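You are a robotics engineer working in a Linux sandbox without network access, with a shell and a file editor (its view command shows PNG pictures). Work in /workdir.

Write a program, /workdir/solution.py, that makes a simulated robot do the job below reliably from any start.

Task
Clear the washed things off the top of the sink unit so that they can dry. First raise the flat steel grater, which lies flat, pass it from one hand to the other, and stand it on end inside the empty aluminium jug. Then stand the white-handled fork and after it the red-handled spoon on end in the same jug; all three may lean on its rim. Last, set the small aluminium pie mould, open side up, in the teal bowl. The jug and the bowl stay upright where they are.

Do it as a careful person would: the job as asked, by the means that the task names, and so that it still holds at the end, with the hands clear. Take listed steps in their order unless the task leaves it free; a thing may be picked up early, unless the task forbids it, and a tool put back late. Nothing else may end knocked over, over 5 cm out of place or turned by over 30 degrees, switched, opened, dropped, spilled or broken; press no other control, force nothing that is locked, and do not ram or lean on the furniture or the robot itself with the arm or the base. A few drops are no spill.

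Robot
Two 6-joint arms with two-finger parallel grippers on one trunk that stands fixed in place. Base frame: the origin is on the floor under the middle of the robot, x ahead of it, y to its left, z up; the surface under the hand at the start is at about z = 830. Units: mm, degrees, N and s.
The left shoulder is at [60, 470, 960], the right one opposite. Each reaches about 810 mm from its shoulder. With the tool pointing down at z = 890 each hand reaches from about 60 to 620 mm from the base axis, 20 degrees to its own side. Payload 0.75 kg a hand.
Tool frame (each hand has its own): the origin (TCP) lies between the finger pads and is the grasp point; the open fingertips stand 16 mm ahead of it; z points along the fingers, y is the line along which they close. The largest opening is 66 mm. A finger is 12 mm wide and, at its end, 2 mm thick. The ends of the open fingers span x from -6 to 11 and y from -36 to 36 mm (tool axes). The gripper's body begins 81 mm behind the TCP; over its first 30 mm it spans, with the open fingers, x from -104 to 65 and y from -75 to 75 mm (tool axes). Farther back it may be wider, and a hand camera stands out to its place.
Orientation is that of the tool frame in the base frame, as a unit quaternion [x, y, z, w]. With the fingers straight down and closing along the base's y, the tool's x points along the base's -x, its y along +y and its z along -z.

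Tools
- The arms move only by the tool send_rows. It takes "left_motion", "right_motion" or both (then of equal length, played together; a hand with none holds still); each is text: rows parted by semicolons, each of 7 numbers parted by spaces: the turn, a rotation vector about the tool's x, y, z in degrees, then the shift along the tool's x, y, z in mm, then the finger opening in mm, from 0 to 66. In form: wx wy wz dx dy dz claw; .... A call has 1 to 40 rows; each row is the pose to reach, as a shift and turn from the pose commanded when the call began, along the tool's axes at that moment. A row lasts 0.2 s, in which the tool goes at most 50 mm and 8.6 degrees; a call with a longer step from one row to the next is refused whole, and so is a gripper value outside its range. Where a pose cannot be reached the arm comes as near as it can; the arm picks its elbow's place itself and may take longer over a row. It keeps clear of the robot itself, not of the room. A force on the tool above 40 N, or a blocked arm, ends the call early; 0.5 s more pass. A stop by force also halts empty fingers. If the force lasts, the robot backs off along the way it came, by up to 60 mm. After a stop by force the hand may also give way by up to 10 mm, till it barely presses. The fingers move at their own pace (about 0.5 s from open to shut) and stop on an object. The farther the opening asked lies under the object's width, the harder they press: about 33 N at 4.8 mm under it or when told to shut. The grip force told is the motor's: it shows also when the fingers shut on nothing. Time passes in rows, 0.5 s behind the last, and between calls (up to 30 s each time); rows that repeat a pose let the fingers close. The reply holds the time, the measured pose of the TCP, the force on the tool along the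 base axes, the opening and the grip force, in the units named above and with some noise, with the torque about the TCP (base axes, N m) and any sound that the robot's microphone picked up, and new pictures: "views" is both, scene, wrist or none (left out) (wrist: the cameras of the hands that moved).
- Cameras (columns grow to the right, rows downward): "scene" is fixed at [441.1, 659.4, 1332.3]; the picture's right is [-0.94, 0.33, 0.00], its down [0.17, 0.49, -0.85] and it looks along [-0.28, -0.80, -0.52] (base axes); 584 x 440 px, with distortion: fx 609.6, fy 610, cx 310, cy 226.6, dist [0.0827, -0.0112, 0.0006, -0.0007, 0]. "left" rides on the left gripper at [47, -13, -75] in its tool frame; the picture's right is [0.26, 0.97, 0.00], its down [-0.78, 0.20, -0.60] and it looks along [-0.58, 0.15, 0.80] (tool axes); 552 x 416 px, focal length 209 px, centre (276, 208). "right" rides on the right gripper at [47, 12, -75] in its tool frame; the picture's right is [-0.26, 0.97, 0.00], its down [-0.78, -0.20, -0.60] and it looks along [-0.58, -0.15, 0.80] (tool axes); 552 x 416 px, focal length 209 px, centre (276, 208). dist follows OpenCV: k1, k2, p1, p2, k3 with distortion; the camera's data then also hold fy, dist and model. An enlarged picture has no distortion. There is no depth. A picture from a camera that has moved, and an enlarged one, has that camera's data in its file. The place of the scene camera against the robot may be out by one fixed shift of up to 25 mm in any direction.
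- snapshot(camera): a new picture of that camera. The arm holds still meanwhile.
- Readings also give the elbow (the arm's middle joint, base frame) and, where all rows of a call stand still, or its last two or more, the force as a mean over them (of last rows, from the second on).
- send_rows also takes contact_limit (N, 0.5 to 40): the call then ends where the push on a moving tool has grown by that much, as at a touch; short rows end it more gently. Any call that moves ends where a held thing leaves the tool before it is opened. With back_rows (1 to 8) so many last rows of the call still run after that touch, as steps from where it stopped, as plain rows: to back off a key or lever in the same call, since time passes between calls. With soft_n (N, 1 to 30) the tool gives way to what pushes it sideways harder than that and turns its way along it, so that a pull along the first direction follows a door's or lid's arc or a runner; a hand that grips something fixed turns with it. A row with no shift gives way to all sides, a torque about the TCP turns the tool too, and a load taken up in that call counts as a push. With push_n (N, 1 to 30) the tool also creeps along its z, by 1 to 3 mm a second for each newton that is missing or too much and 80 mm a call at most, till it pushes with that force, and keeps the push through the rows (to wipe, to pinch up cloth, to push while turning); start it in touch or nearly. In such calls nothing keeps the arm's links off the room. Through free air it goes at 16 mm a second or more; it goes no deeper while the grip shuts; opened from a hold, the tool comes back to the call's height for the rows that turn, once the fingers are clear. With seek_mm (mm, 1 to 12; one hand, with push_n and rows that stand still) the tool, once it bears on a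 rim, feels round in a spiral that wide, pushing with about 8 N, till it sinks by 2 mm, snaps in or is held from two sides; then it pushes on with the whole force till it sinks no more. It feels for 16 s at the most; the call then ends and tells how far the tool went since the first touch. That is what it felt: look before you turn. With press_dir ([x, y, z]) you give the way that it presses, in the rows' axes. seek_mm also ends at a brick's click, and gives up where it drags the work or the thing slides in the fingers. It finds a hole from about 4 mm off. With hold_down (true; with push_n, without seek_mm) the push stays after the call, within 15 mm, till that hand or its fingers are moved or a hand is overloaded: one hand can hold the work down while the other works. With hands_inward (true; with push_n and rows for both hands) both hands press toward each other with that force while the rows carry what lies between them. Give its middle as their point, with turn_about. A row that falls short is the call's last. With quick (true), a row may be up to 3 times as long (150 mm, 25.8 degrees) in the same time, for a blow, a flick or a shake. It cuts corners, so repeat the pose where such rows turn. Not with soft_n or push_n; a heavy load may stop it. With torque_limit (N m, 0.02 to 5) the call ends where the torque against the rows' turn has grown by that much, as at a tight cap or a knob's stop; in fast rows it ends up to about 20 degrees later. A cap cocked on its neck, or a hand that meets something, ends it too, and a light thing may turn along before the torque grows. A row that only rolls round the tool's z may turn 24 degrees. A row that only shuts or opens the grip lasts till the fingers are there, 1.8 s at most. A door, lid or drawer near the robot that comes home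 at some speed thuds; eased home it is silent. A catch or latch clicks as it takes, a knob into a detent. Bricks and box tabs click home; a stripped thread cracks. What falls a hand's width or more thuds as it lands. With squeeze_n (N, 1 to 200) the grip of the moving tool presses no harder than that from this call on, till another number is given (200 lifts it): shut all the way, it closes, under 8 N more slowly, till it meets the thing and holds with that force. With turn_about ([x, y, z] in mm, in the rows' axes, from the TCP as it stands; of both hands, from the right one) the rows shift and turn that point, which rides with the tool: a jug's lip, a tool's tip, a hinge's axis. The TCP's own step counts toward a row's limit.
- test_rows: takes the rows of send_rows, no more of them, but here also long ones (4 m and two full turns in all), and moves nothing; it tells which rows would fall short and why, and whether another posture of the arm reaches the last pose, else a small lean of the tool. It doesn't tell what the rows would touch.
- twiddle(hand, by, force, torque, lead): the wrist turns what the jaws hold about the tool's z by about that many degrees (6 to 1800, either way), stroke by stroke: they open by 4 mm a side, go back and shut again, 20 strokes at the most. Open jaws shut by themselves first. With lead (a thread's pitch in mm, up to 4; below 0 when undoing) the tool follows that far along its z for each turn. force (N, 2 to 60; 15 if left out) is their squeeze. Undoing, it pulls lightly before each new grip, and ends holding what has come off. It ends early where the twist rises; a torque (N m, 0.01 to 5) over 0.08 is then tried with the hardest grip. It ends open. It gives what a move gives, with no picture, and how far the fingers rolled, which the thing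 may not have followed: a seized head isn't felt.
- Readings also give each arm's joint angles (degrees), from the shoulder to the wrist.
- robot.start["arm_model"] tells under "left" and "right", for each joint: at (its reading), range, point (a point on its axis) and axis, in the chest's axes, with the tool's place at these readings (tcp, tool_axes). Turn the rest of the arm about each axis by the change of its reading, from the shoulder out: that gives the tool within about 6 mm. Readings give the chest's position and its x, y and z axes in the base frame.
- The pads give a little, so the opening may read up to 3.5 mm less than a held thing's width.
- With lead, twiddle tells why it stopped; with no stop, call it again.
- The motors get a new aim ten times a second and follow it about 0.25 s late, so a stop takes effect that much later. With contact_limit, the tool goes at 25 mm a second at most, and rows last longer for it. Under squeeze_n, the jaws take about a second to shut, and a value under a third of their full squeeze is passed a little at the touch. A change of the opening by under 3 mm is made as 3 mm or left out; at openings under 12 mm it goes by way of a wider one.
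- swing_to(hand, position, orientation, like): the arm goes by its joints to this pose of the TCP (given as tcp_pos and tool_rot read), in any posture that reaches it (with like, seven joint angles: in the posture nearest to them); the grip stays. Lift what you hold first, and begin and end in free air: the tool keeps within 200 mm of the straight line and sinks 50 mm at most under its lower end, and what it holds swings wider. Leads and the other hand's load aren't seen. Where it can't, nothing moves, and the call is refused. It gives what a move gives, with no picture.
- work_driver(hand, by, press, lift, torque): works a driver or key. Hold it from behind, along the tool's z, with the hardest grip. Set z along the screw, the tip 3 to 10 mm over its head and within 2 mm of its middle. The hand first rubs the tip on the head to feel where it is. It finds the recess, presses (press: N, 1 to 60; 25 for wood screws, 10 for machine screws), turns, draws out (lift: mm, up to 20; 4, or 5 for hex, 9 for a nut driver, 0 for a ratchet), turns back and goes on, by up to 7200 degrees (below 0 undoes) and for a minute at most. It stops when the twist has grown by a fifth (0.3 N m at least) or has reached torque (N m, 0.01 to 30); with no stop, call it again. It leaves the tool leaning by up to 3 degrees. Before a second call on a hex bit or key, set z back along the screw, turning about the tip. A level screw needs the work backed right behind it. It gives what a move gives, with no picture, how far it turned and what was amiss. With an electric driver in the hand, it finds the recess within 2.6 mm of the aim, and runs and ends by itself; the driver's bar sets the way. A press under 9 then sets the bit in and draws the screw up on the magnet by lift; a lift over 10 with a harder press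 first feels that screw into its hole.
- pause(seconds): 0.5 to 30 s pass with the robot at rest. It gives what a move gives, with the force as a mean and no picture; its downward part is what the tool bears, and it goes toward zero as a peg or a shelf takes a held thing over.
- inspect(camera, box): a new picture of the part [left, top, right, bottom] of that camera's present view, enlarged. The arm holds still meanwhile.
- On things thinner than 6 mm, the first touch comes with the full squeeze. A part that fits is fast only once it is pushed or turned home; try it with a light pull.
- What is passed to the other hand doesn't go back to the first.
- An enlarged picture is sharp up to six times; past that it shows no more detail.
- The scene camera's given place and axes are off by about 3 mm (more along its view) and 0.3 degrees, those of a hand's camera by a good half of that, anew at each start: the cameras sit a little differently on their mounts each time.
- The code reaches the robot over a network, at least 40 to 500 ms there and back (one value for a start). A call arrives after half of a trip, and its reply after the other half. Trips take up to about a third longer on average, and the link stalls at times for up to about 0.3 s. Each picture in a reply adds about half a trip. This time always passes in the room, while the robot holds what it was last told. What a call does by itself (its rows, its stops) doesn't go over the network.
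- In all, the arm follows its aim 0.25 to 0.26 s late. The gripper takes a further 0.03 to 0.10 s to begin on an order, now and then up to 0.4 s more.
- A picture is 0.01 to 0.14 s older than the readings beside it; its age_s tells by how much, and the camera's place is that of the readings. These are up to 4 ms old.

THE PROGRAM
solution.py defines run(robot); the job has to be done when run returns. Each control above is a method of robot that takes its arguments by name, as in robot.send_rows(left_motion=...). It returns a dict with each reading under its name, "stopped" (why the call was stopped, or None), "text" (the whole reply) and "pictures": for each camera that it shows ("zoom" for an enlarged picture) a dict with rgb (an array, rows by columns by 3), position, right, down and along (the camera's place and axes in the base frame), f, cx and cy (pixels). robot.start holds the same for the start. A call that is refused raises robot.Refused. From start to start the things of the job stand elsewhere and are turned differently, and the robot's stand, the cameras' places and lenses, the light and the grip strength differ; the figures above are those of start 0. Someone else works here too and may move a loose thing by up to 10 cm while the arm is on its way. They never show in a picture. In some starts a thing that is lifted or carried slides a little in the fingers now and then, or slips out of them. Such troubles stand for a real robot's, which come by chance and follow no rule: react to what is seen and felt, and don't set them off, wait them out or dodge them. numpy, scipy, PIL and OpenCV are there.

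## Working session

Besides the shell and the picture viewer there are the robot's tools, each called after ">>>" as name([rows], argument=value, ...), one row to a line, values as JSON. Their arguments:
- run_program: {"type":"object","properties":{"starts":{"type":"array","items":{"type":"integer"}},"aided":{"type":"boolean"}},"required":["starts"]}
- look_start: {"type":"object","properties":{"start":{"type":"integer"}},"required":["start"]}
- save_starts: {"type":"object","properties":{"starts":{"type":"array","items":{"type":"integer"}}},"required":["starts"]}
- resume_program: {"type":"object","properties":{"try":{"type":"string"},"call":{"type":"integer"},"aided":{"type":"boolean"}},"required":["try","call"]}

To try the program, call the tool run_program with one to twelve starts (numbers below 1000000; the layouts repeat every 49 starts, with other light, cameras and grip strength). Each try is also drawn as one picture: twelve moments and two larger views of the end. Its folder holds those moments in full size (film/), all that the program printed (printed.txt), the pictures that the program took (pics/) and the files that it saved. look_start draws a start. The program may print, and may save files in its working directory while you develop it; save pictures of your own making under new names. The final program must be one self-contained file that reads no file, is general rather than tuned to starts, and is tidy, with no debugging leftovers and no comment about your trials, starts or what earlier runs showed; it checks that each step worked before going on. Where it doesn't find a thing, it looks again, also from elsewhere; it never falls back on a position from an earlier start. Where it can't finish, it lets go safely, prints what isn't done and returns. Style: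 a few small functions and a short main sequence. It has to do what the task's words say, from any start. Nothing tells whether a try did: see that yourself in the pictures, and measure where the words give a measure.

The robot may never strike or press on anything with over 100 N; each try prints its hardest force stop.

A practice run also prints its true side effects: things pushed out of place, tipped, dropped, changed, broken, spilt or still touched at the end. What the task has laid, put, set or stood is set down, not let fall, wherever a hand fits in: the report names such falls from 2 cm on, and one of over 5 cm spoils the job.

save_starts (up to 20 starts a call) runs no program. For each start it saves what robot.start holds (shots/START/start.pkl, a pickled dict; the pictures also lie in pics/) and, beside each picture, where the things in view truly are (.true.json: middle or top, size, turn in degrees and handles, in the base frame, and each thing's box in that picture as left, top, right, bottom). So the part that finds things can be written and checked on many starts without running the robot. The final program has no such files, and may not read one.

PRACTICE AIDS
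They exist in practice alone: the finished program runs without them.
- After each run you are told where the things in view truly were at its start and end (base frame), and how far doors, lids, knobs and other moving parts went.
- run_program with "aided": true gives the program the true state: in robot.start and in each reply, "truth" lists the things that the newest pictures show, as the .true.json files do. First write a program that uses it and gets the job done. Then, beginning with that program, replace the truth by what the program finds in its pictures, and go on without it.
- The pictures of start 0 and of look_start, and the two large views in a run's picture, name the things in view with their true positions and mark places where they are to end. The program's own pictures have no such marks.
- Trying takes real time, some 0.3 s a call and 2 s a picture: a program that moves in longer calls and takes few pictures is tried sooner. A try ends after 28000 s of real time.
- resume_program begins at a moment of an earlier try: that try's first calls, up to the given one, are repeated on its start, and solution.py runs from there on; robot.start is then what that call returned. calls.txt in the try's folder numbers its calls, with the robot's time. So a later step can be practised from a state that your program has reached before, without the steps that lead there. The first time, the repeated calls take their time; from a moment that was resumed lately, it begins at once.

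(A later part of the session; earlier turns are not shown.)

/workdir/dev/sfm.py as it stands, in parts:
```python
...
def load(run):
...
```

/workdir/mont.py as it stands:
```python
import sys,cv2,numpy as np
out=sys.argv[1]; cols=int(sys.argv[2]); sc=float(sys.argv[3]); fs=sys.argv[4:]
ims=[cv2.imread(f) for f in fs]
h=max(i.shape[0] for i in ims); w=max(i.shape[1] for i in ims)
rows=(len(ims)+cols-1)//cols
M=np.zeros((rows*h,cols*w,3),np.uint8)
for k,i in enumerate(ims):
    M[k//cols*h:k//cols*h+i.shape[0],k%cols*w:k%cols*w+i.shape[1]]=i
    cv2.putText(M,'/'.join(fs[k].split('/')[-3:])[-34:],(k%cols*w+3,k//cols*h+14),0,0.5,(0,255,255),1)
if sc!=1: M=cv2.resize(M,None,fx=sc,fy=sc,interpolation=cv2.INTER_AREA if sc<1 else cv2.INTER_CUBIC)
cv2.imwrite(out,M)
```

>>> run_program(starts=[0,1,2,3,4,5,6,7,8,9,10,11], aided=true)

```text
start 0: the program ran to its end; ended at 113 s after 47 calls; force stops 0; side effects: none; picture: runs/009_start0/film.png
truly, at the start (base frame, mm): flat grater middle [418.0, 80.0, 835.0], turned -90.0 degrees; fork middle [331.0, 183.0, 833.0], turned 177.0 degrees; spoon middle [336.0, -170.0, 834.0], turned 0.0 degrees; pie mould middle [272.0, -284.0, 842.0], turned 31.0 degrees; bowl middle [313.0, -468.0, 855.0], turned 165.0 degrees; aluminium jug middle [365.0, -39.0, 888.0], turned -151.0 degrees; pepper jar middle [530.0, -280.0, 1155.0], turned -100.0 degrees; palm jar middle [530.0, -350.0, 1150.0], turned -40.0 degrees; paprika jar middle [530.0, -180.0, 1175.0], turned -160.0 degrees; lid middle [530.0, -220.0, 965.0], turned -160.0 degrees; lid middle [410.0, -260.0, 856.0], turned -90.0 degrees; lid middle [530.0, -335.0, 955.0], turned -100.0 degrees; cumin jar middle [530.0, -430.0, 1145.0], turned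 20.0 degrees; kettle switch middle [486.0, -2.0, 868.0], turned to 0.0 degrees (shut 0.0, open 14.0); food tub middle [410.0, -260.0, 844.0], turned -90.0 degrees; lid middle [530.0, -445.0, 975.0], turned -40.0 degrees
truly, at the end (base frame, mm): flat grater middle [418.0, 80.0, 835.0], turned -90.0 degrees; caneco top [381.0, -30.0, 834.0], turned -151.0 degrees; fork middle [331.0, 183.0, 833.0], turned 177.0 degrees; spoon middle [336.0, -170.0, 834.0], turned 0.0 degrees; pie mould middle [272.0, -284.0, 842.0], turned 31.0 degrees; bowl middle [313.0, -468.0, 855.0], turned 165.0 degrees; cumin jar middle [530.0, -430.0, 1145.0], turned 20.0 degrees; palm jar middle [530.0, -350.0, 1150.0], turned -40.0 degrees; pepper jar middle [530.0, -280.0, 1155.0], turned -100.0 degrees; lid middle [530.0, -445.0, 975.0], turned -40.0 degrees; lid middle [530.0, -335.0, 955.0], turned -100.0 degrees; lid middle [410.0, -260.0, 856.0], turned -90.0 degrees; food tub middle [410.0, -260.0, 844.0], turned -90.0 degrees; lid middle [530.0, -220.0, 965.0], turned -160.0 degrees; paprika jar middle [530.0, -180.0, 1175.0], turned -160.0 degrees; guava jar middle [530.0, -335.0, 894.0], turned -100.0 degrees
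truly, parts that move: kettle switch turns from 0 (shut) to 14 (open) degrees: 0 at the start, 0 to 0 on the way, 0 at the end; kettle lid turns from 0 (shut) to 82 (open) degrees: -0 at the start, -0 to -0 on the way, -0 at the end

start 1: the program ran to its end; ended at 107 s after 48 calls; force stops 0; side effects: none; picture: runs/009_start1/film.png
truly, at the start (base frame, mm): flat grater middle [468.0, 80.0, 835.0], turned -90.0 degrees; caneco top [352.0, -38.0, 834.0], turned -171.0 degrees; fork middle [430.0, 182.0, 833.0], turned 149.0 degrees; spoon middle [380.0, -169.0, 834.0], turned 176.0 degrees; pie mould middle [308.0, -237.0, 842.0], turned -178.0 degrees; bowl middle [399.0, -441.0, 855.0], turned -91.0 degrees; aluminium jug middle [334.0, -41.0, 888.0], turned -171.0 degrees; pepper jar middle [580.0, -280.0, 1155.0], turned -100.0 degrees; palm jar middle [580.0, -350.0, 1150.0], turned -40.0 degrees; paprika jar middle [580.0, -180.0, 1175.0], turned -160.0 degrees; cumin jar middle [580.0, -430.0, 1145.0], turned 20.0 degrees; lid middle [460.0, -260.0, 856.0], turned -90.0 degrees; lid middle [580.0, -335.0, 955.0], turned -100.0 degrees; lid middle [580.0, -220.0, 965.0], turned -160.0 degrees; food tub middle [460.0, -260.0, 844.0], turned -90.0 degrees; lid middle [580.0, -445.0, 975.0], turned -40.0 degrees
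truly, at the end (base frame, mm): flat grater middle [468.0, 80.0, 835.0], turned -90.0 degrees; caneco top [352.0, -38.0, 834.0], turned -171.0 degrees; fork middle [430.0, 182.0, 833.0], turned 149.0 degrees; spoon middle [380.0, -169.0, 834.0], turned 176.0 degrees; pie mould middle [308.0, -237.0, 842.0], turned -178.0 degrees; bowl middle [399.0, -441.0, 855.0], turned -91.0 degrees; cumin jar middle [580.0, -430.0, 1145.0], turned 20.0 degrees; palm jar middle [580.0, -350.0, 1150.0], turned -40.0 degrees; pepper jar middle [580.0, -280.0, 1155.0], turned -100.0 degrees; lid middle [460.0, -260.0, 856.0], turned -90.0 degrees; lid middle [580.0, -445.0, 975.0], turned -40.0 degrees; lid middle [580.0, -335.0, 955.0], turned -100.0 degrees; food tub middle [460.0, -260.0, 844.0], turned -90.0 degrees; paprika jar middle [580.0, -180.0, 1175.0], turned -160.0 degrees; lid middle [580.0, -220.0, 965.0], turned -160.0 degrees; guava jar middle [580.0, -335.0, 894.0], turned -100.0 degrees
truly, parts that move: kettle switch turns from 0 (shut) to 14 (open) degrees: 0 at the start, 0 to 0 on the way, 0 at the end; kettle lid turns from 0 (shut) to 82 (open) degrees: -0 at the start, -0 to -0 on the way, -0 at the end

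start 2: the program ran to its end; ended at 103 s after 46 calls; force stops 0; side effects: none; picture: runs/009_start2/film.png
truly, at the start (base frame, mm): flat grater middle [418.0, 80.0, 835.0], turned -90.0 degrees; caneco top [319.0, -43.0, 834.0], turned 160.0 degrees; fork middle [340.0, 170.0, 833.0], turned 0.0 degrees; spoon middle [336.0, -170.0, 834.0], turned 0.0 degrees; pie mould middle [296.0, -278.0, 842.0], turned 24.0 degrees; bowl middle [346.0, -475.0, 855.0], turned 120.0 degrees; aluminium jug middle [302.0, -37.0, 888.0], turned 160.0 degrees; palm jar middle [530.0, -350.0, 1150.0], turned -40.0 degrees; pepper jar middle [530.0, -280.0, 1155.0], turned -100.0 degrees; cumin jar middle [530.0, -430.0, 1145.0], turned 20.0 degrees; lid middle [530.0, -335.0, 955.0], turned -100.0 degrees; lid middle [530.0, -445.0, 975.0], turned -40.0 degrees; lid middle [410.0, -260.0, 856.0], turned -90.0 degrees; lid middle [530.0, -220.0, 965.0], turned -160.0 degrees; food tub middle [410.0, -260.0, 844.0], turned -90.0 degrees; kettle switch middle [486.0, -2.0, 868.0], turned to 0.0 degrees (shut 0.0, open 14.0)
truly, at the end (base frame, mm): flat grater middle [418.0, 80.0, 835.0], turned -90.0 degrees; caneco top [319.0, -43.0, 834.0], turned 160.0 degrees; fork middle [340.0, 170.0, 833.0], turned 0.0 degrees; spoon middle [336.0, -170.0, 834.0], turned 0.0 degrees; pie mould middle [296.0, -278.0, 842.0], turned 24.0 degrees; bowl middle [346.0, -475.0, 855.0], turned 120.0 degrees; cumin jar middle [530.0, -430.0, 1145.0], turned 20.0 degrees; palm jar middle [530.0, -350.0, 1150.0], turned -40.0 degrees; pepper jar middle [530.0, -280.0, 1155.0], turned -100.0 degrees; lid middle [530.0, -445.0, 975.0], turned -40.0 degrees; lid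 middle [530.0, -335.0, 955.0], turned -100.0 degrees; lid middle [410.0, -260.0, 856.0], turned -90.0 degrees; food tub middle [410.0, -260.0, 844.0], turned -90.0 degrees; paprika jar middle [530.0, -180.0, 1175.0], turned -160.0 degrees; lid middle [530.0, -220.0, 965.0], turned -160.0 degrees; guava jar middle [530.0, -335.0, 894.0], turned -100.0 degrees
truly, parts that move: kettle switch turns from 0 (shut) to 14 (open) degrees: 0 at the start, 0 to 0 on the way, 0 at the end; kettle lid turns from 0 (shut) to 82 (open) degrees: -0 at the start, -0 to -0 on the way, -0 at the end

start 3: the program ran to its end; ended at 104 s after 44 calls; force stops 0; side effects: none; picture: runs/009_start3/film.png
truly, at the start (base frame, mm): flat grater middle [468.0, 80.0, 835.0], turned -90.0 degrees; caneco top [373.0, -44.0, 834.0], turned 18.0 degrees; fork middle [420.0, 182.0, 833.0], turned -176.0 degrees; spoon middle [386.0, -170.0, 834.0], turned 0.0 degrees; pie mould middle [342.0, -249.0, 842.0], turned -143.0 degrees; bowl middle [396.0, -421.0, 855.0], turned -21.0 degrees; aluminium jug middle [390.0, -39.0, 888.0], turned 18.0 degrees; lid middle [460.0, -260.0, 856.0], turned -90.0 degrees; pepper jar middle [580.0, -280.0, 1155.0], turned -100.0 degrees; lid middle [580.0, -220.0, 965.0], turned -160.0 degrees; food tub middle [460.0, -260.0, 844.0], turned -90.0 degrees; paprika jar middle [580.0, -180.0, 1175.0], turned -160.0 degrees; palm jar middle [580.0, -350.0, 1150.0], turned -40.0 degrees; lid middle [580.0, -335.0, 955.0], turned -100.0 degrees; chillies jar middle [580.0, -220.0, 899.0], turned -160.0 degrees; cumin jar middle [580.0, -430.0, 1145.0], turned 20.0 degrees
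truly, at the end (base frame, mm): flat grater middle [468.0, 80.0, 835.0], turned -90.0 degrees; caneco top [373.0, -44.0, 834.0], turned 18.0 degrees; fork middle [420.0, 182.0, 833.0], turned -176.0 degrees; spoon middle [386.0, -170.0, 834.0], turned 0.0 degrees; pie mould middle [342.0, -249.0, 842.0], turned -143.0 degrees; bowl middle [396.0, -421.0, 855.0], turned -21.0 degrees; cumin jar middle [580.0, -430.0, 1145.0], turned 20.0 degrees; palm jar middle [580.0, -350.0, 1150.0], turned -40.0 degrees; pepper jar middle [580.0, -280.0, 1155.0], turned -100.0 degrees; lid middle [580.0, -445.0, 975.0], turned -40.0 degrees; lid middle [460.0, -260.0, 856.0], turned -90.0 degrees; lid middle [580.0, -335.0, 955.0], turned -100.0 degrees; food tub middle [460.0, -260.0, 844.0], turned -90.0 degrees; paprika jar middle [580.0, -180.0, 1175.0], turned -160.0 degrees; lid middle [580.0, -220.0, 965.0], turned -160.0 degrees; guava jar middle [580.0, -335.0, 894.0], turned -100.0 degrees
truly, parts that move: kettle switch turns from 0 (shut) to 14 (open) degrees: 0 at the start, 0 to 0 on the way, 0 at the end; kettle lid turns from 0 (shut) to 82 (open) degrees: -0 at the start, -0 to -0 on the way, -0 at the end

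start 4: the program ran to its end; ended at 108 s after 46 calls; force stops 0; side effects: none; picture: runs/009_start4/film.png
truly, at the start (base frame, mm): flat grater middle [468.0, 80.0, 835.0], turned -90.0 degrees; fork middle [392.0, 160.0, 833.0], turned 177.0 degrees; spoon middle [386.0, -170.0, 834.0], turned 0.0 degrees; pie mould middle [319.0, -251.0, 842.0], turned 16.0 degrees; bowl middle [345.0, -397.0, 855.0], turned -108.0 degrees; palm jar middle [580.0, -350.0, 1150.0], turned -40.0 degrees; pepper jar middle [580.0, -280.0, 1155.0], turned -100.0 degrees; aluminium jug middle [359.0, -82.0, 888.0], turned -1.0 degrees; lid middle [580.0, -335.0, 955.0], turned -100.0 degrees; lid middle [580.0, -220.0, 965.0], turned -160.0 degrees; lid middle [460.0, -260.0, 856.0], turned -90.0 degrees; cumin jar middle [580.0, -430.0, 1145.0], turned 20.0 degrees; lid middle [580.0, -445.0, 975.0], turned -40.0 degrees; food tub middle [460.0, -260.0, 844.0], turned -90.0 degrees; paprika jar middle [580.0, -180.0, 1175.0], turned -160.0 degrees; guava jar middle [580.0, -335.0, 894.0], turned -100.0 degrees
truly, at the end (base frame, mm): flat grater middle [468.0, 80.0, 835.0], turned -90.0 degrees; caneco top [341.0, -82.0, 834.0], turned -1.0 degrees; fork middle [392.0, 160.0, 833.0], turned 177.0 degrees; spoon middle [386.0, -170.0, 834.0], turned 0.0 degrees; pie mould middle [319.0, -251.0, 842.0], turned 16.0 degrees; bowl middle [345.0, -397.0, 855.0], turned -108.0 degrees; cumin jar middle [580.0, -430.0, 1145.0], turned 20.0 degrees; palm jar middle [580.0, -350.0, 1150.0], turned -40.0 degrees; pepper jar middle [580.0, -280.0, 1155.0], turned -100.0 degrees; lid middle [460.0, -260.0, 856.0], turned -90.0 degrees; lid middle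 [580.0, -445.0, 975.0], turned -40.0 degrees; lid middle [580.0, -335.0, 955.0], turned -100.0 degrees; food tub middle [460.0, -260.0, 844.0], turned -90.0 degrees; lid middle [580.0, -220.0, 965.0], turned -160.0 degrees; paprika jar middle [580.0, -180.0, 1175.0], turned -160.0 degrees; guava jar middle [580.0, -335.0, 894.0], turned -100.0 degrees
truly, parts that move: kettle switch turns from 0 (shut) to 14 (open) degrees: 0 at the start, 0 to 0 on the way, 0 at the end; kettle lid turns from 0 (shut) to 82 (open) degrees: -0 at the start, -0 to -0 on the way, -0 at the end

start 5: the program ran to its end; ended at 116 s after 49 calls; force stops 0; side effects: none; picture: runs/009_start5/film.png
truly, at the start (base frame, mm): flat grater middle [418.0, 30.0, 835.0], turned -90.0 degrees; caneco top [336.0, -106.0, 834.0], turned 16.0 degrees; fork middle [362.0, 86.0, 833.0], turned -1.0 degrees; spoon middle [367.0, -207.0, 834.0], turned -172.0 degrees; pie mould middle [258.0, -380.0, 842.0], turned -13.0 degrees; bowl middle [379.0, -530.0, 855.0], turned -75.0 degrees; palm jar middle [530.0, -400.0, 1150.0], turned -40.0 degrees; cumin jar middle [530.0, -480.0, 1145.0], turned 20.0 degrees; lid middle [530.0, -385.0, 955.0], turned -100.0 degrees; lid middle [530.0, -495.0, 975.0], turned -40.0 degrees; pepper jar middle [530.0, -330.0, 1155.0], turned -100.0 degrees; lid middle [410.0, -310.0, 856.0], turned -90.0 degrees; lid middle [530.0, -270.0, 965.0], turned -160.0 degrees; guava jar middle [530.0, -385.0, 894.0], turned -100.0 degrees; food tub middle [410.0, -310.0, 844.0], turned -90.0 degrees; pasta jar middle [530.0, -495.0, 904.0], turned -40.0 degrees
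truly, at the end (base frame, mm): flat grater middle [418.0, 30.0, 835.0], turned -90.0 degrees; caneco top [336.0, -106.0, 834.0], turned 16.0 degrees; fork middle [362.0, 86.0, 833.0], turned -1.0 degrees; spoon middle [367.0, -207.0, 834.0], turned -172.0 degrees; pie mould middle [258.0, -380.0, 842.0], turned -13.0 degrees; bowl middle [379.0, -530.0, 855.0], turned -75.0 degrees; palm jar middle [530.0, -400.0, 1150.0], turned -40.0 degrees; pepper jar middle [530.0, -330.0, 1155.0], turned -100.0 degrees; cumin jar middle [530.0, -480.0, 1145.0], turned 20.0 degrees; lid middle [410.0, -310.0, 856.0], turned -90.0 degrees; lid middle [530.0, -385.0, 955.0], turned -100.0 degrees; lid middle [530.0, -495.0, 975.0], turned -40.0 degrees; paprika jar middle [530.0, -230.0, 1175.0], turned -160.0 degrees; food tub middle [410.0, -310.0, 844.0], turned -90.0 degrees; lid middle [530.0, -270.0, 965.0], turned -160.0 degrees; guava jar middle [530.0, -385.0, 894.0], turned -100.0 degrees
truly, parts that move: kettle lid turns from 0 (shut) to 82 (open) degrees: -0 at the start, -0 to -0 on the way, -0 at the end; kettle switch turns from 0 (shut) to 14 (open) degrees: 0 at the start, 0 to 0 on the way, 0 at the end

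start 6: the program ran to its end; ended at 129 s after 48 calls; force stops 0; side effects: none; picture: runs/009_start6/film.png
truly, at the start (base frame, mm): flat grater middle [418.0, 80.0, 835.0], turned -90.0 degrees; caneco top [357.0, -25.0, 834.0], turned -28.0 degrees; fork middle [342.0, 157.0, 833.0], turned 4.0 degrees; spoon middle [330.0, -145.0, 834.0], turned -178.0 degrees; pie mould middle [269.0, -254.0, 842.0], turned 170.0 degrees; bowl middle [298.0, -434.0, 855.0], turned -97.0 degrees; aluminium jug middle [373.0, -33.0, 888.0], turned -28.0 degrees; pepper jar middle [530.0, -280.0, 1155.0], turned -100.0 degrees; kettle switch middle [486.0, -2.0, 868.0], turned to 0.0 degrees (shut 0.0, open 14.0); paprika jar middle [530.0, -180.0, 1175.0], turned -160.0 degrees; lid middle [530.0, -220.0, 965.0], turned -160.0 degrees; palm jar middle [530.0, -350.0, 1150.0], turned -40.0 degrees; lid middle [410.0, -260.0, 856.0], turned -90.0 degrees; kettle lid middle [595.0, 13.0, 1045.0], turned to -0.0 degrees (shut 0.0, open 82.0); lid middle [530.0, -335.0, 955.0], turned -100.0 degrees; food tub middle [410.0, -260.0, 844.0], turned -90.0 degrees
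truly, at the end (base frame, mm): flat grater middle [418.0, 80.0, 835.0], turned -90.0 degrees; caneco top [357.0, -25.0, 834.0], turned -28.0 degrees; fork middle [342.0, 157.0, 833.0], turned 4.0 degrees; spoon middle [330.0, -145.0, 834.0], turned -178.0 degrees; pie mould middle [269.0, -254.0, 842.0], turned 170.0 degrees; bowl middle [298.0, -434.0, 855.0], turned -97.0 degrees; palm jar middle [530.0, -350.0, 1150.0], turned -40.0 degrees; cumin jar middle [530.0, -430.0, 1145.0], turned 20.0 degrees; pepper jar middle [530.0, -280.0, 1155.0], turned -100.0 degrees; lid middle [530.0, -445.0, 975.0], turned -40.0 degrees; lid middle [530.0, -335.0, 955.0], turned -100.0 degrees; lid middle [410.0, -260.0, 856.0], turned -90.0 degrees; food tub middle [410.0, -260.0, 844.0], turned -90.0 degrees; paprika jar middle [530.0, -180.0, 1175.0], turned -160.0 degrees; lid middle [530.0, -220.0, 965.0], turned -160.0 degrees; guava jar middle [530.0, -335.0, 894.0], turned -100.0 degrees
truly, parts that move: kettle switch turns from 0 (shut) to 14 (open) degrees: 0 at the start, 0 to 0 on the way, 0 at the end; kettle lid turns from 0 (shut) to 82 (open) degrees: -0 at the start, -0 to -0 on the way, -0 at the end

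start 7: the program ran to its end; ended at 116 s after 51 calls; force stops 0; side effects: none; picture: runs/009_start7/film.png
truly, at the start (base frame, mm): flat grater middle [418.0, 80.0, 835.0], turned -90.0 degrees; caneco top [383.0, -50.0, 834.0], turned 136.0 degrees; fork middle [341.0, 177.0, 833.0], turned -166.0 degrees; spoon middle [336.0, -170.0, 834.0], turned 0.0 degrees; pie mould middle [263.0, -267.0, 842.0], turned 17.0 degrees; bowl middle [317.0, -469.0, 855.0], turned 61.0 degrees; aluminium jug middle [370.0, -37.0, 888.0], turned 136.0 degrees; palm jar middle [530.0, -350.0, 1150.0], turned -40.0 degrees; kettle switch middle [486.0, -2.0, 868.0], turned to 0.0 degrees (shut 0.0, open 14.0); cumin jar middle [530.0, -430.0, 1145.0], turned 20.0 degrees; pepper jar middle [530.0, -280.0, 1155.0], turned -100.0 degrees; kettle lid middle [595.0, 13.0, 1045.0], turned to -0.0 degrees (shut 0.0, open 82.0); kettle middle [585.0, -13.0, 944.0], turned -110.0 degrees; paprika jar middle [530.0, -180.0, 1175.0], turned -160.0 degrees; lid middle [530.0, -335.0, 955.0], turned -100.0 degrees; lid middle [530.0, -445.0, 975.0], turned -40.0 degrees
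truly, at the end (base frame, mm): flat grater middle [418.0, 80.0, 835.0], turned -90.0 degrees; caneco top [383.0, -50.0, 834.0], turned 136.0 degrees; fork middle [341.0, 177.0, 833.0], turned -166.0 degrees; spoon middle [336.0, -170.0, 834.0], turned 0.0 degrees; pie mould middle [263.0, -267.0, 842.0], turned 17.0 degrees; bowl middle [317.0, -469.0, 855.0], turned 61.0 degrees; cumin jar middle [530.0, -430.0, 1145.0], turned 20.0 degrees; palm jar middle [530.0, -350.0, 1150.0], turned -40.0 degrees; pepper jar middle [530.0, -280.0, 1155.0], turned -100.0 degrees; lid middle [530.0, -445.0, 975.0], turned -40.0 degrees; lid middle [530.0, -335.0, 955.0], turned -100.0 degrees; lid middle [410.0, -260.0, 856.0], turned -90.0 degrees; food tub middle [410.0, -260.0, 844.0], turned -90.0 degrees; paprika jar middle [530.0, -180.0, 1175.0], turned -160.0 degrees; lid middle [530.0, -220.0, 965.0], turned -160.0 degrees; guava jar middle [530.0, -335.0, 894.0], turned -100.0 degrees
truly, parts that move: kettle switch turns from 0 (shut) to 14 (open) degrees: 0 at the start, 0 to 0 on the way, 0 at the end; kettle lid turns from 0 (shut) to 82 (open) degrees: -0 at the start, -0 to -0 on the way, -0 at the end

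start 8: the program ran to its end; ended at 114 s after 52 calls; force stops 0; side effects: none; picture: runs/009_start8/film.png
truly, at the start (base frame, mm): flat grater middle [418.0, 80.0, 835.0], turned -90.0 degrees; caneco top [312.0, -39.0, 834.0], turned -3.0 degrees; fork middle [375.0, 181.0, 833.0], turned -149.0 degrees; spoon middle [368.0, -167.0, 834.0], turned 164.0 degrees; pie mould middle [289.0, -285.0, 842.0], turned -89.0 degrees; bowl middle [324.0, -483.0, 855.0], turned 117.0 degrees; aluminium jug middle [330.0, -40.0, 888.0], turned -3.0 degrees; paprika jar middle [530.0, -180.0, 1175.0], turned -160.0 degrees; pepper jar middle [530.0, -280.0, 1155.0], turned -100.0 degrees; kettle switch middle [486.0, -2.0, 868.0], turned to 0.0 degrees (shut 0.0, open 14.0); palm jar middle [530.0, -350.0, 1150.0], turned -40.0 degrees; lid middle [530.0, -220.0, 965.0], turned -160.0 degrees; lid middle [410.0, -260.0, 856.0], turned -90.0 degrees; kettle lid middle [595.0, 13.0, 1045.0], turned to -0.0 degrees (shut 0.0, open 82.0); cumin jar middle [530.0, -430.0, 1145.0], turned 20.0 degrees; food tub middle [410.0, -260.0, 844.0], turned -90.0 degrees
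truly, at the end (base frame, mm): flat grater middle [418.0, 80.0, 835.0], turned -90.0 degrees; caneco top [312.0, -39.0, 834.0], turned -3.0 degrees; fork middle [375.0, 181.0, 833.0], turned -149.0 degrees; spoon middle [368.0, -167.0, 834.0], turned 164.0 degrees; pie mould middle [289.0, -285.0, 842.0], turned -89.0 degrees; bowl middle [324.0, -483.0, 855.0], turned 117.0 degrees; cumin jar middle [530.0, -430.0, 1145.0], turned 20.0 degrees; palm jar middle [530.0, -350.0, 1150.0], turned -40.0 degrees; pepper jar middle [530.0, -280.0, 1155.0], turned -100.0 degrees; lid middle [530.0, -445.0, 975.0], turned -40.0 degrees; lid middle [530.0, -335.0, 955.0], turned -100.0 degrees; lid middle [410.0, -260.0, 856.0], turned -90.0 degrees; food tub middle [410.0, -260.0, 844.0], turned -90.0 degrees; paprika jar middle [530.0, -180.0, 1175.0], turned -160.0 degrees; lid middle [530.0, -220.0, 965.0], turned -160.0 degrees; guava jar middle [530.0, -335.0, 894.0], turned -100.0 degrees
truly, parts that move: kettle switch turns from 0 (shut) to 14 (open) degrees: 0 at the start, 0 to 0 on the way, 0 at the end; kettle lid turns from 0 (shut) to 82 (open) degrees: -0 at the start, -0 to -0 on the way, -0 at the end

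start 9: the program ran to its end; ended at 109 s after 48 calls; force stops 0; side effects: none; picture: runs/009_start9/film.png
truly, at the start (base frame, mm): flat grater middle [468.0, 30.0, 835.0], turned -90.0 degrees; fork middle [312.0, 137.0, 833.0], turned -77.0 degrees; spoon middle [411.0, -215.0, 834.0], turned 2.0 degrees; pie mould middle [330.0, -346.0, 842.0], turned 127.0 degrees; bowl middle [370.0, -518.0, 855.0], turned 171.0 degrees; pepper jar middle [580.0, -330.0, 1155.0], turned -100.0 degrees; palm jar middle [580.0, -400.0, 1150.0], turned -40.0 degrees; cumin jar middle [580.0, -480.0, 1145.0], turned 20.0 degrees; paprika jar middle [580.0, -230.0, 1175.0], turned -160.0 degrees; kitchen tap lever middle [700.0, 531.0, 1029.0], turned to 0.0 degrees (shut 0.0, open 90.0); lid middle [460.0, -310.0, 856.0], turned -90.0 degrees; lid middle [580.0, -385.0, 955.0], turned -100.0 degrees; lid middle [580.0, -270.0, 965.0], turned -160.0 degrees; food tub middle [460.0, -310.0, 844.0], turned -90.0 degrees; lid middle [580.0, -495.0, 975.0], turned -40.0 degrees; soap dispenser pump middle [720.0, 720.0, 988.0], slid to -0.0 (shut 0.0, open 13.0)
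truly, at the end (base frame, mm): flat grater middle [468.0, 30.0, 835.0], turned -90.0 degrees; caneco top [378.0, -88.0, 834.0], turned -131.0 degrees; fork middle [312.0, 137.0, 833.0], turned -77.0 degrees; spoon middle [411.0, -215.0, 834.0], turned 2.0 degrees; pie mould middle [330.0, -346.0, 842.0], turned 127.0 degrees; bowl middle [370.0, -518.0, 855.0], turned 171.0 degrees; palm jar middle [580.0, -400.0, 1150.0], turned -40.0 degrees; pepper jar middle [580.0, -330.0, 1155.0], turned -100.0 degrees; cumin jar middle [580.0, -480.0, 1145.0], turned 20.0 degrees; lid middle [460.0, -310.0, 856.0], turned -90.0 degrees; food tub middle [460.0, -310.0, 844.0], turned -90.0 degrees; lid middle [580.0, -385.0, 955.0], turned -100.0 degrees; lid middle [580.0, -495.0, 975.0], turned -40.0 degrees; paprika jar middle [580.0, -230.0, 1175.0], turned -160.0 degrees; lid middle [580.0, -270.0, 965.0], turned -160.0 degrees; guava jar middle [580.0, -385.0, 894.0], turned -100.0 degrees
truly, parts that move: kitchen tap lever turns from 0 (shut) to 90 (open) degrees: 0 at the start, 0 to 0 on the way, 0 at the end; soap dispenser pump slides from 0 (shut) to 13 (open) mm: -0 at the start, -0 to -0 on the way, -0 at the end; kettle switch turns from 0 (shut) to 14 (open) degrees: 0 at the start, 0 to 0 on the way, 0 at the end; kettle lid turns from 0 (shut) to 82 (open) degrees: -0 at the start, -0 to -0 on the way, -0 at the end

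start 10: the program ran to its end; ended at 129 s after 53 calls; force stops 0; side effects: none; picture: runs/009_start10/film.png
truly, at the start (base frame, mm): flat grater middle [418.0, 80.0, 835.0], turned -90.0 degrees; caneco top [365.0, -27.0, 834.0], turned -102.0 degrees; fork middle [369.0, 159.0, 833.0], turned -179.0 degrees; spoon middle [353.0, -166.0, 834.0], turned 4.0 degrees; pie mould middle [273.0, -284.0, 842.0], turned 98.0 degrees; bowl middle [382.0, -425.0, 855.0], turned -100.0 degrees; aluminium jug middle [361.0, -45.0, 888.0], turned -102.0 degrees; pepper jar middle [530.0, -280.0, 1155.0], turned -100.0 degrees; palm jar middle [530.0, -350.0, 1150.0], turned -40.0 degrees; paprika jar middle [530.0, -180.0, 1175.0], turned -160.0 degrees; cumin jar middle [530.0, -430.0, 1145.0], turned 20.0 degrees; kettle switch middle [486.0, -2.0, 868.0], turned to 0.0 degrees (shut 0.0, open 14.0); lid middle [530.0, -220.0, 965.0], turned -160.0 degrees; lid middle [530.0, -335.0, 955.0], turned -100.0 degrees; lid middle [410.0, -260.0, 856.0], turned -90.0 degrees; lid middle [530.0, -445.0, 975.0], turned -40.0 degrees
truly, at the end (base frame, mm): flat grater middle [418.0, 80.0, 835.0], turned -90.0 degrees; caneco top [365.0, -27.0, 834.0], turned -102.0 degrees; fork middle [369.0, 159.0, 833.0], turned -179.0 degrees; spoon middle [353.0, -166.0, 834.0], turned 4.0 degrees; pie mould middle [273.0, -284.0, 842.0], turned 98.0 degrees; bowl middle [382.0, -425.0, 855.0], turned -100.0 degrees; cumin jar middle [530.0, -430.0, 1145.0], turned 20.0 degrees; palm jar middle [530.0, -350.0, 1150.0], turned -40.0 degrees; pepper jar middle [530.0, -280.0, 1155.0], turned -100.0 degrees; lid middle [530.0, -445.0, 975.0], turned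 -40.0 degrees; lid middle [530.0, -335.0, 955.0], turned -100.0 degrees; lid middle [410.0, -260.0, 856.0], turned -90.0 degrees; food tub middle [410.0, -260.0, 844.0], turned -90.0 degrees; paprika jar middle [530.0, -180.0, 1175.0], turned -160.0 degrees; lid middle [530.0, -220.0, 965.0], turned -160.0 degrees; guava jar middle [530.0, -335.0, 894.0], turned -100.0 degrees
truly, parts that move: kettle switch turns from 0 (shut) to 14 (open) degrees: 0 at the start, 0 to 0 on the way, 0 at the end; kettle lid turns from 0 (shut) to 82 (open) degrees: -0 at the start, -0 to -0 on the way, -0 at the end

start 11: the program crashed; ended at 0 s after 0 calls; force stops 0; side effects: none; picture: runs/009_start11/film.png
truly, at the start (base frame, mm): flat grater middle [418.0, 80.0, 835.0], turned -90.0 degrees; fork middle [290.0, 143.0, 833.0], turned -101.0 degrees; spoon middle [336.0, -170.0, 834.0], turned 0.0 degrees; pie mould middle [264.0, -254.0, 842.0], turned 0.0 degrees; bowl middle [371.0, -418.0, 855.0], turned -105.0 degrees; aluminium jug middle [365.0, -58.0, 888.0], turned 53.0 degrees; pepper jar middle [530.0, -280.0, 1155.0], turned -100.0 degrees; palm jar middle [530.0, -350.0, 1150.0], turned -40.0 degrees; paprika jar middle [530.0, -180.0, 1175.0], turned -160.0 degrees; cumin jar middle [530.0, -430.0, 1145.0], turned 20.0 degrees; lid middle [530.0, -335.0, 955.0], turned -100.0 degrees; lid middle [530.0, -220.0, 965.0], turned -160.0 degrees; kettle switch middle [486.0, -2.0, 868.0], turned to 0.0 degrees (shut 0.0, open 14.0); lid middle [410.0, -260.0, 856.0], turned -90.0 degrees; lid middle [530.0, -445.0, 975.0], turned -40.0 degrees; food tub middle [410.0, -260.0, 844.0], turned -90.0 degrees
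truly, at the end (base frame, mm): flat grater middle [418.0, 80.0, 835.0], turned -90.0 degrees; fork middle [290.0, 143.0, 833.0], turned -101.0 degrees; spoon middle [336.0, -170.0, 834.0], turned 0.0 degrees; pie mould middle [264.0, -254.0, 842.0], turned 0.0 degrees; bowl middle [371.0, -418.0, 855.0], turned -105.0 degrees; aluminium jug middle [365.0, -58.0, 888.0], turned 53.0 degrees; pepper jar middle [530.0, -280.0, 1155.0], turned -100.0 degrees; palm jar middle [530.0, -350.0, 1150.0], turned -40.0 degrees; paprika jar middle [530.0, -180.0, 1175.0], turned -160.0 degrees; cumin jar middle [530.0, -430.0, 1145.0], turned 20.0 degrees; lid middle [530.0, -335.0, 955.0], turned -100.0 degrees; lid middle [530.0, -220.0, 965.0], turned -160.0 degrees; kettle switch middle [486.0, -2.0, 868.0], turned to 0.0 degrees (shut 0.0, open 14.0); lid middle [410.0, -260.0, 856.0], turned -90.0 degrees; lid middle [530.0, -445.0, 975.0], turned -40.0 degrees; food tub middle [410.0, -260.0, 844.0], turned -90.0 degrees
truly, parts that move: kettle switch turns from 0 (shut) to 14 (open) degrees: 0 at the start, 0 to 0 on the way, 0 at the end
Traceback (most recent call last):
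  File "solution.py", line 208, in run
    return _run(_Rec(robot))
  File "solution.py", line 178, in run
    for a in arms.values(): a.slide(shift(*np.minimum(a.pose[:2, 3], [300, 450]), 1070) @ DOWN); a.swing(PARK)
                            ~~~~~~~^^^^^^^^^^^^^^^^^^^^^^^^^^^^^^^^^^^^^^^^^^^^^^^^^^^^^^^^^^^^
  File "solution.py", line 157, in slide
    raise Trouble(f'the {self.name} arm cannot move straight there')
<run_path>.Trouble: the left arm cannot move straight there
```

```bash
cd /workdir; cat runs/009_start0/log.txt runs/009_start5/log.txt; ls runs/009_start0 runs/009_start0/pics; python3 - <<'E'
import pickle,numpy as np
for s in range(39):
    st=pickle.load(open(f'shots/{s}/start.pkl','rb'))
    print(s,st['left_tcp_pos'],np.round(st['left_joint angles']).astype(int).tolist(),st['right_tcp_pos'],np.round(st['right_joint angles']).astype(int).tolist())
E
```

```text
[6 2s] left [0.1, -1.1, 0.2] 0 [0.1, -1.1, 0.2] [0.0, 0.3, -0.5, 0.0, 0.2, -0.3]
[11 2s] left [2.3, -2.5, -5.1] 3 [-0.9, 1.7, 2.4] [-0.2, -0.4, 0.0, 0.5, 0.2, 0.2]
[16 2s] left [-0.2, -0.8, 3.1] 3 [1.3, -2.1, -8.5] [0.0, 0.2, 1.3, -0.1, -0.9, 0.1]
[19 2s] left [1.1, -0.4, -3.2] 1 [0.8, -0.0, -0.1] [-0.1, -0.2, 0.5, 0.2, -0.5, 0.1]
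[24 2s] left [-3.5, 1.9, 9.5] 3 [0.4, -2.7, -8.2] [0.1, 0.3, 1.0, 0.0, -0.8, 0.4]
[31 3s] right [0.6, 1.5, 0.9] 3 [-0.8, 0.9, 0.1] [0.0, 0.0, -0.2, 0.4, -0.1, 0.1]
[33 3s] right [0.3, -0.2, -0.5] 0 [0.3, -0.2, -0.5] [-0.4, 0.0, -0.3, 0.9, 0.0, -0.6]
[38 3s] right [0.1, 0.3, -1.8] 2 [-0.4, 0.0, -0.4] [0.0, 0.0, 0.1, 0.1, 0.0, 0.1]
[43 3s] right [-1.8, -2.0, 2.5] 3 [-0.5, -0.5, -1.0] [-0.2, 0.1, 0.0, 0.3, 0.5, -0.1]
[45 3s] right [-0.6, 0.1, 0.7] 0 [-0.6, 0.1, 0.7] [0.0, 0.1, -0.3, 0.0, 0.5, 0.2]
[9 2s] left [-0.7, -0.7, 1.0] 3 [0.3, -0.5, -1.5] [-0.1, 0.2, -0.1, 0.2, 0.0, -0.2]
[14 2s] left [1.3, -1.7, -3.1] 3 [0.2, -0.0, 1.3] [0.1, -0.1, 0.0, -0.3, -0.1, 0.1]
[18 2s] left [0.9, 1.3, 5.2] 2 [-0.2, 1.1, 0.2] [-0.1, 0.1, -0.3, 0.2, 0.5, -0.2]
[21 2s] left [3.9, -0.7, -4.1] 1 [0.2, 0.4, -0.3] [0.0, 0.2, -0.4, -0.2, 0.4, 0.4]
[26 2s] left [-2.1, 0.9, 9.3] 3 [1.3, -1.5, -5.6] [-0.1, 0.1, 0.9, 0.2, -0.8, 0.1]
[32 2s] right [-1.1, -1.8, -6.1] 2 [0.4, 0.9, 0.4] [0.0, 0.1, -0.1, -0.2, -0.1, -0.1]
[35 2s] right [1.2, -1.8, -1.0] 1 [0.5, 0.0, 0.5] [-0.1, 0.1, -0.3, 0.1, 0.1, 0.3]
[38 3s] right [0.4, 0.9, -0.3] 0 [0.4, 0.9, -0.3] [0.1, 0.2, -0.3, -0.2, 0.0, -0.1]
[42 3s] right [0.5, 0.3, -1.7] 2 [-0.1, -0.3, 0.2] [0.0, -0.1, 0.1, 0.0, -0.1, -0.2]
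[47 3s] right [-1.4, -0.8, 0.9] 3 [-0.3, 0.2, -0.6] [-0.1, 0.1, 0.0, 0.3, 0.2, 0.0]
runs/009_start0:
calls.txt
film
film.png
log.pkl
log.txt
pics
printed.txt
solution.py

runs/009_start0/pics:
000_left.json
000_left.png
000_right.json
000_right.png
000_scene.json
000_scene.png
009_left.json
009_left.png
015_left.json
015_left.png
021_left.json
021_left.png
025_left.json
025_left.png
031_left.json
031_left.png
041_right.json
041_right.png
044_right.json
044_right.png
050_right.json
050_right.png
056_right.json
056_right.png
059_right.json
059_right.png
0 [289.2, 26.1, 1050.8] [63, 32, 0, 45, 0, 104, 63] [323.0, -266.2, 1097.8] [38, -4, 0, 88, 0, 97, 38]
1 [288.0, 39.0, 1075.9] [62, 30, 0, 43, 0, 108, 62] [348.5, -292.6, 1112.0] [32, -3, 0, 83, 0, 100, 32]
2 [288.1, 33.4, 1055.0] [62, 30, 0, 47, 0, 103, 62] [326.4, -354.0, 1085.2] [24, -13, 0, 99, 0, 94, 24]
3 [284.7, 54.4, 1073.7] [62, 26, 0, 51, 0, 104, 62] [343.7, -238.9, 1071.0] [39, 2, 0, 86, 0, 93, 39]
4 [348.3, 63.3, 1018.4] [55, 30, 0, 54, 0, 96, 55] [407.4, -317.7, 1065.1] [24, 4, 0, 84, 0, 93, 24]
5 [299.0, 469.3, 1056.1] [0, -22, 0, 113, 0, 90, 0] [369.0, -419.8, 1059.9] [9, -8, 0, 100, 0, 90, 9]
6 [350.0, 53.8, 1018.4] [55, 33, 0, 50, 0, 98, 55] [342.1, -241.5, 1091.6] [39, 2, 0, 82, 0, 97, 39]
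7 [353.8, 18.2, 1017.9] [57, 46, 0, 27, 0, 109, 57] [337.3, -360.6, 1151.6] [22, -9, 0, 82, 0, 107, 22]
8 [289.0, 30.4, 1061.8] [62, 32, 0, 43, 0, 106, 62] [280.6, -216.8, 1134.4] [49, -2, 0, 79, 0, 104, 49]
9 [403.4, 590.3, 1005.2] [-19, 3, 0, 97, 0, 82, -20] [314.8, -353.2, 1137.1] [25, -13, 0, 89, 0, 104, 24]
10 [290.1, 5.1, 1018.5] [64, 36, 0, 44, 0, 101, 64] [345.0, -287.0, 1115.7] [33, -3, 0, 82, 0, 101, 33]
11 [289.7, -3.5, 1017.4] [64, 39, 0, 39, 0, 103, 64] [356.3, -296.0, 1105.7] [30, -2, 0, 84, 0, 99, 30]
12 [352.6, 36.3, 1017.4] [56, 38, 0, 41, 0, 102, 56] [331.1, -338.2, 1125.9] [26, -10, 0, 88, 0, 102, 26]
13 [289.7, -7.8, 1018.0] [64, 41, 0, 36, 0, 104, 64] [320.9, -372.0, 1129.5] [20, -14, 0, 92, 0, 103, 20]
14 [386.4, 630.3, 1006.6] [-26, 3, 0, 97, 0, 82, -26] [368.0, -311.4, 1097.2] [27, -2, 0, 85, 0, 98, 27]
15 [398.3, 601.1, 1004.7] [-21, 3, 0, 97, 0, 82, -21] [319.6, -270.1, 1137.3] [38, -4, 0, 80, 0, 105, 38]
16 [299.2, 469.7, 1037.2] [0, -22, 0, 117, 0, 86, 0] [307.8, -363.8, 1090.4] [23, -16, 0, 102, 0, 95, 23]
17 [289.6, -5.4, 1017.5] [64, 40, 0, 38, 0, 103, 64] [288.9, -303.0, 1137.5] [36, -12, 0, 89, 0, 104, 36]
18 [354.0, 10.9, 1016.8] [57, 53, 0, 13, 0, 115, 57] [383.2, -359.0, 1049.7] [19, -3, 0, 96, 0, 88, 19]
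19 [290.1, 1.9, 1018.8] [64, 38, 0, 42, 0, 102, 64] [339.4, -332.2, 1081.4] [26, -9, 0, 96, 0, 93, 26]
20 [351.7, 38.6, 1018.5] [56, 37, 0, 42, 0, 101, 56] [288.4, -205.1, 1144.8] [49, 1, 0, 73, 0, 107, 49]
21 [289.7, 16.9, 1041.2] [63, 34, 0, 43, 0, 104, 63] [435.0, -373.5, 1061.1] [14, 6, 0, 83, 0, 92, 14]
22 [289.0, 26.4, 1070.8] [63, 34, 0, 37, 0, 110, 63] [381.6, -337.8, 1050.8] [22, -2, 0, 94, 0, 88, 22]
23 [350.0, 55.4, 1018.0] [55, 32, 0, 51, 0, 98, 55] [324.4, -264.8, 1116.9] [38, -3, 0, 83, 0, 101, 38]
24 [289.9, 2.7, 1017.7] [64, 37, 0, 42, 0, 101, 64] [350.6, -411.0, 1149.6] [12, -9, 0, 83, 0, 107, 11]
25 [289.6, -6.0, 1017.9] [64, 40, 0, 37, 0, 104, 64] [371.6, -411.9, 1065.3] [10, -8, 0, 98, 0, 90, 10]
26 [350.4, 53.2, 1018.0] [55, 33, 0, 50, 0, 98, 55] [316.6, -273.9, 1046.5] [37, -6, 0, 100, 0, 87, 37]
27 [290.0, 4.0, 1018.2] [64, 37, 0, 43, 0, 101, 64] [377.2, -440.5, 1047.4] [5, -7, 0, 101, 0, 87, 5]
28 [284.4, 54.2, 1041.0] [62, 24, 0, 60, 0, 97, 61] [381.8, -361.7, 1077.9] [19, -3, 0, 90, 0, 93, 18]
29 [287.9, 38.1, 1082.5] [62, 32, 0, 40, 0, 110, 62] [328.8, -259.3, 1100.6] [38, -3, 0, 85, 0, 98, 38]
30 [285.9, 49.5, 1083.2] [62, 28, 0, 46, 0, 108, 62] [308.0, -283.2, 1144.9] [37, -7, 0, 82, 0, 106, 37]
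31 [349.1, 56.9, 1018.4] [55, 32, 0, 51, 0, 98, 55] [277.3, -220.4, 1142.0] [49, -3, 0, 78, 0, 106, 49]
32 [354.2, 14.7, 1017.3] [57, 48, 0, 23, 0, 110, 57] [392.9, -345.3, 1103.6] [21, 0, 0, 82, 0, 99, 20]
33 [286.0, 51.2, 1080.7] [62, 27, 0, 48, 0, 106, 62] [316.5, -273.2, 1066.0] [37, -6, 0, 96, 0, 91, 37]
34 [288.3, 28.5, 1058.3] [63, 32, 0, 44, 0, 105, 62] [329.5, -305.5, 1119.5] [32, -7, 0, 87, 0, 101, 31]
35 [290.3, 0.9, 1049.4] [64, 42, 0, 27, 0, 112, 64] [305.6, -285.8, 1117.0] [37, -9, 0, 89, 0, 100, 37]
36 [352.6, 32.3, 1017.7] [56, 39, 0, 38, 0, 103, 56] [320.6, -269.2, 1120.4] [38, -4, 0, 84, 0, 101, 38]
37 [287.5, 39.7, 1071.8] [62, 30, 0, 45, 0, 106, 62] [341.3, -337.2, 1136.0] [25, -7, 0, 84, 0, 104, 25]
38 [290.1, 6.5, 1018.8] [64, 36, 0, 44, 0, 101, 64] [376.0, -333.4, 1072.5] [23, -2, 0, 91, 0, 92, 23]
```

```bash
cd /workdir; python3 mont.py v/s0.png 3 1.0 $(ls runs/009_start0/pics/*.png | grep -v 000_ | head -12)
```

```text
(no output)
```

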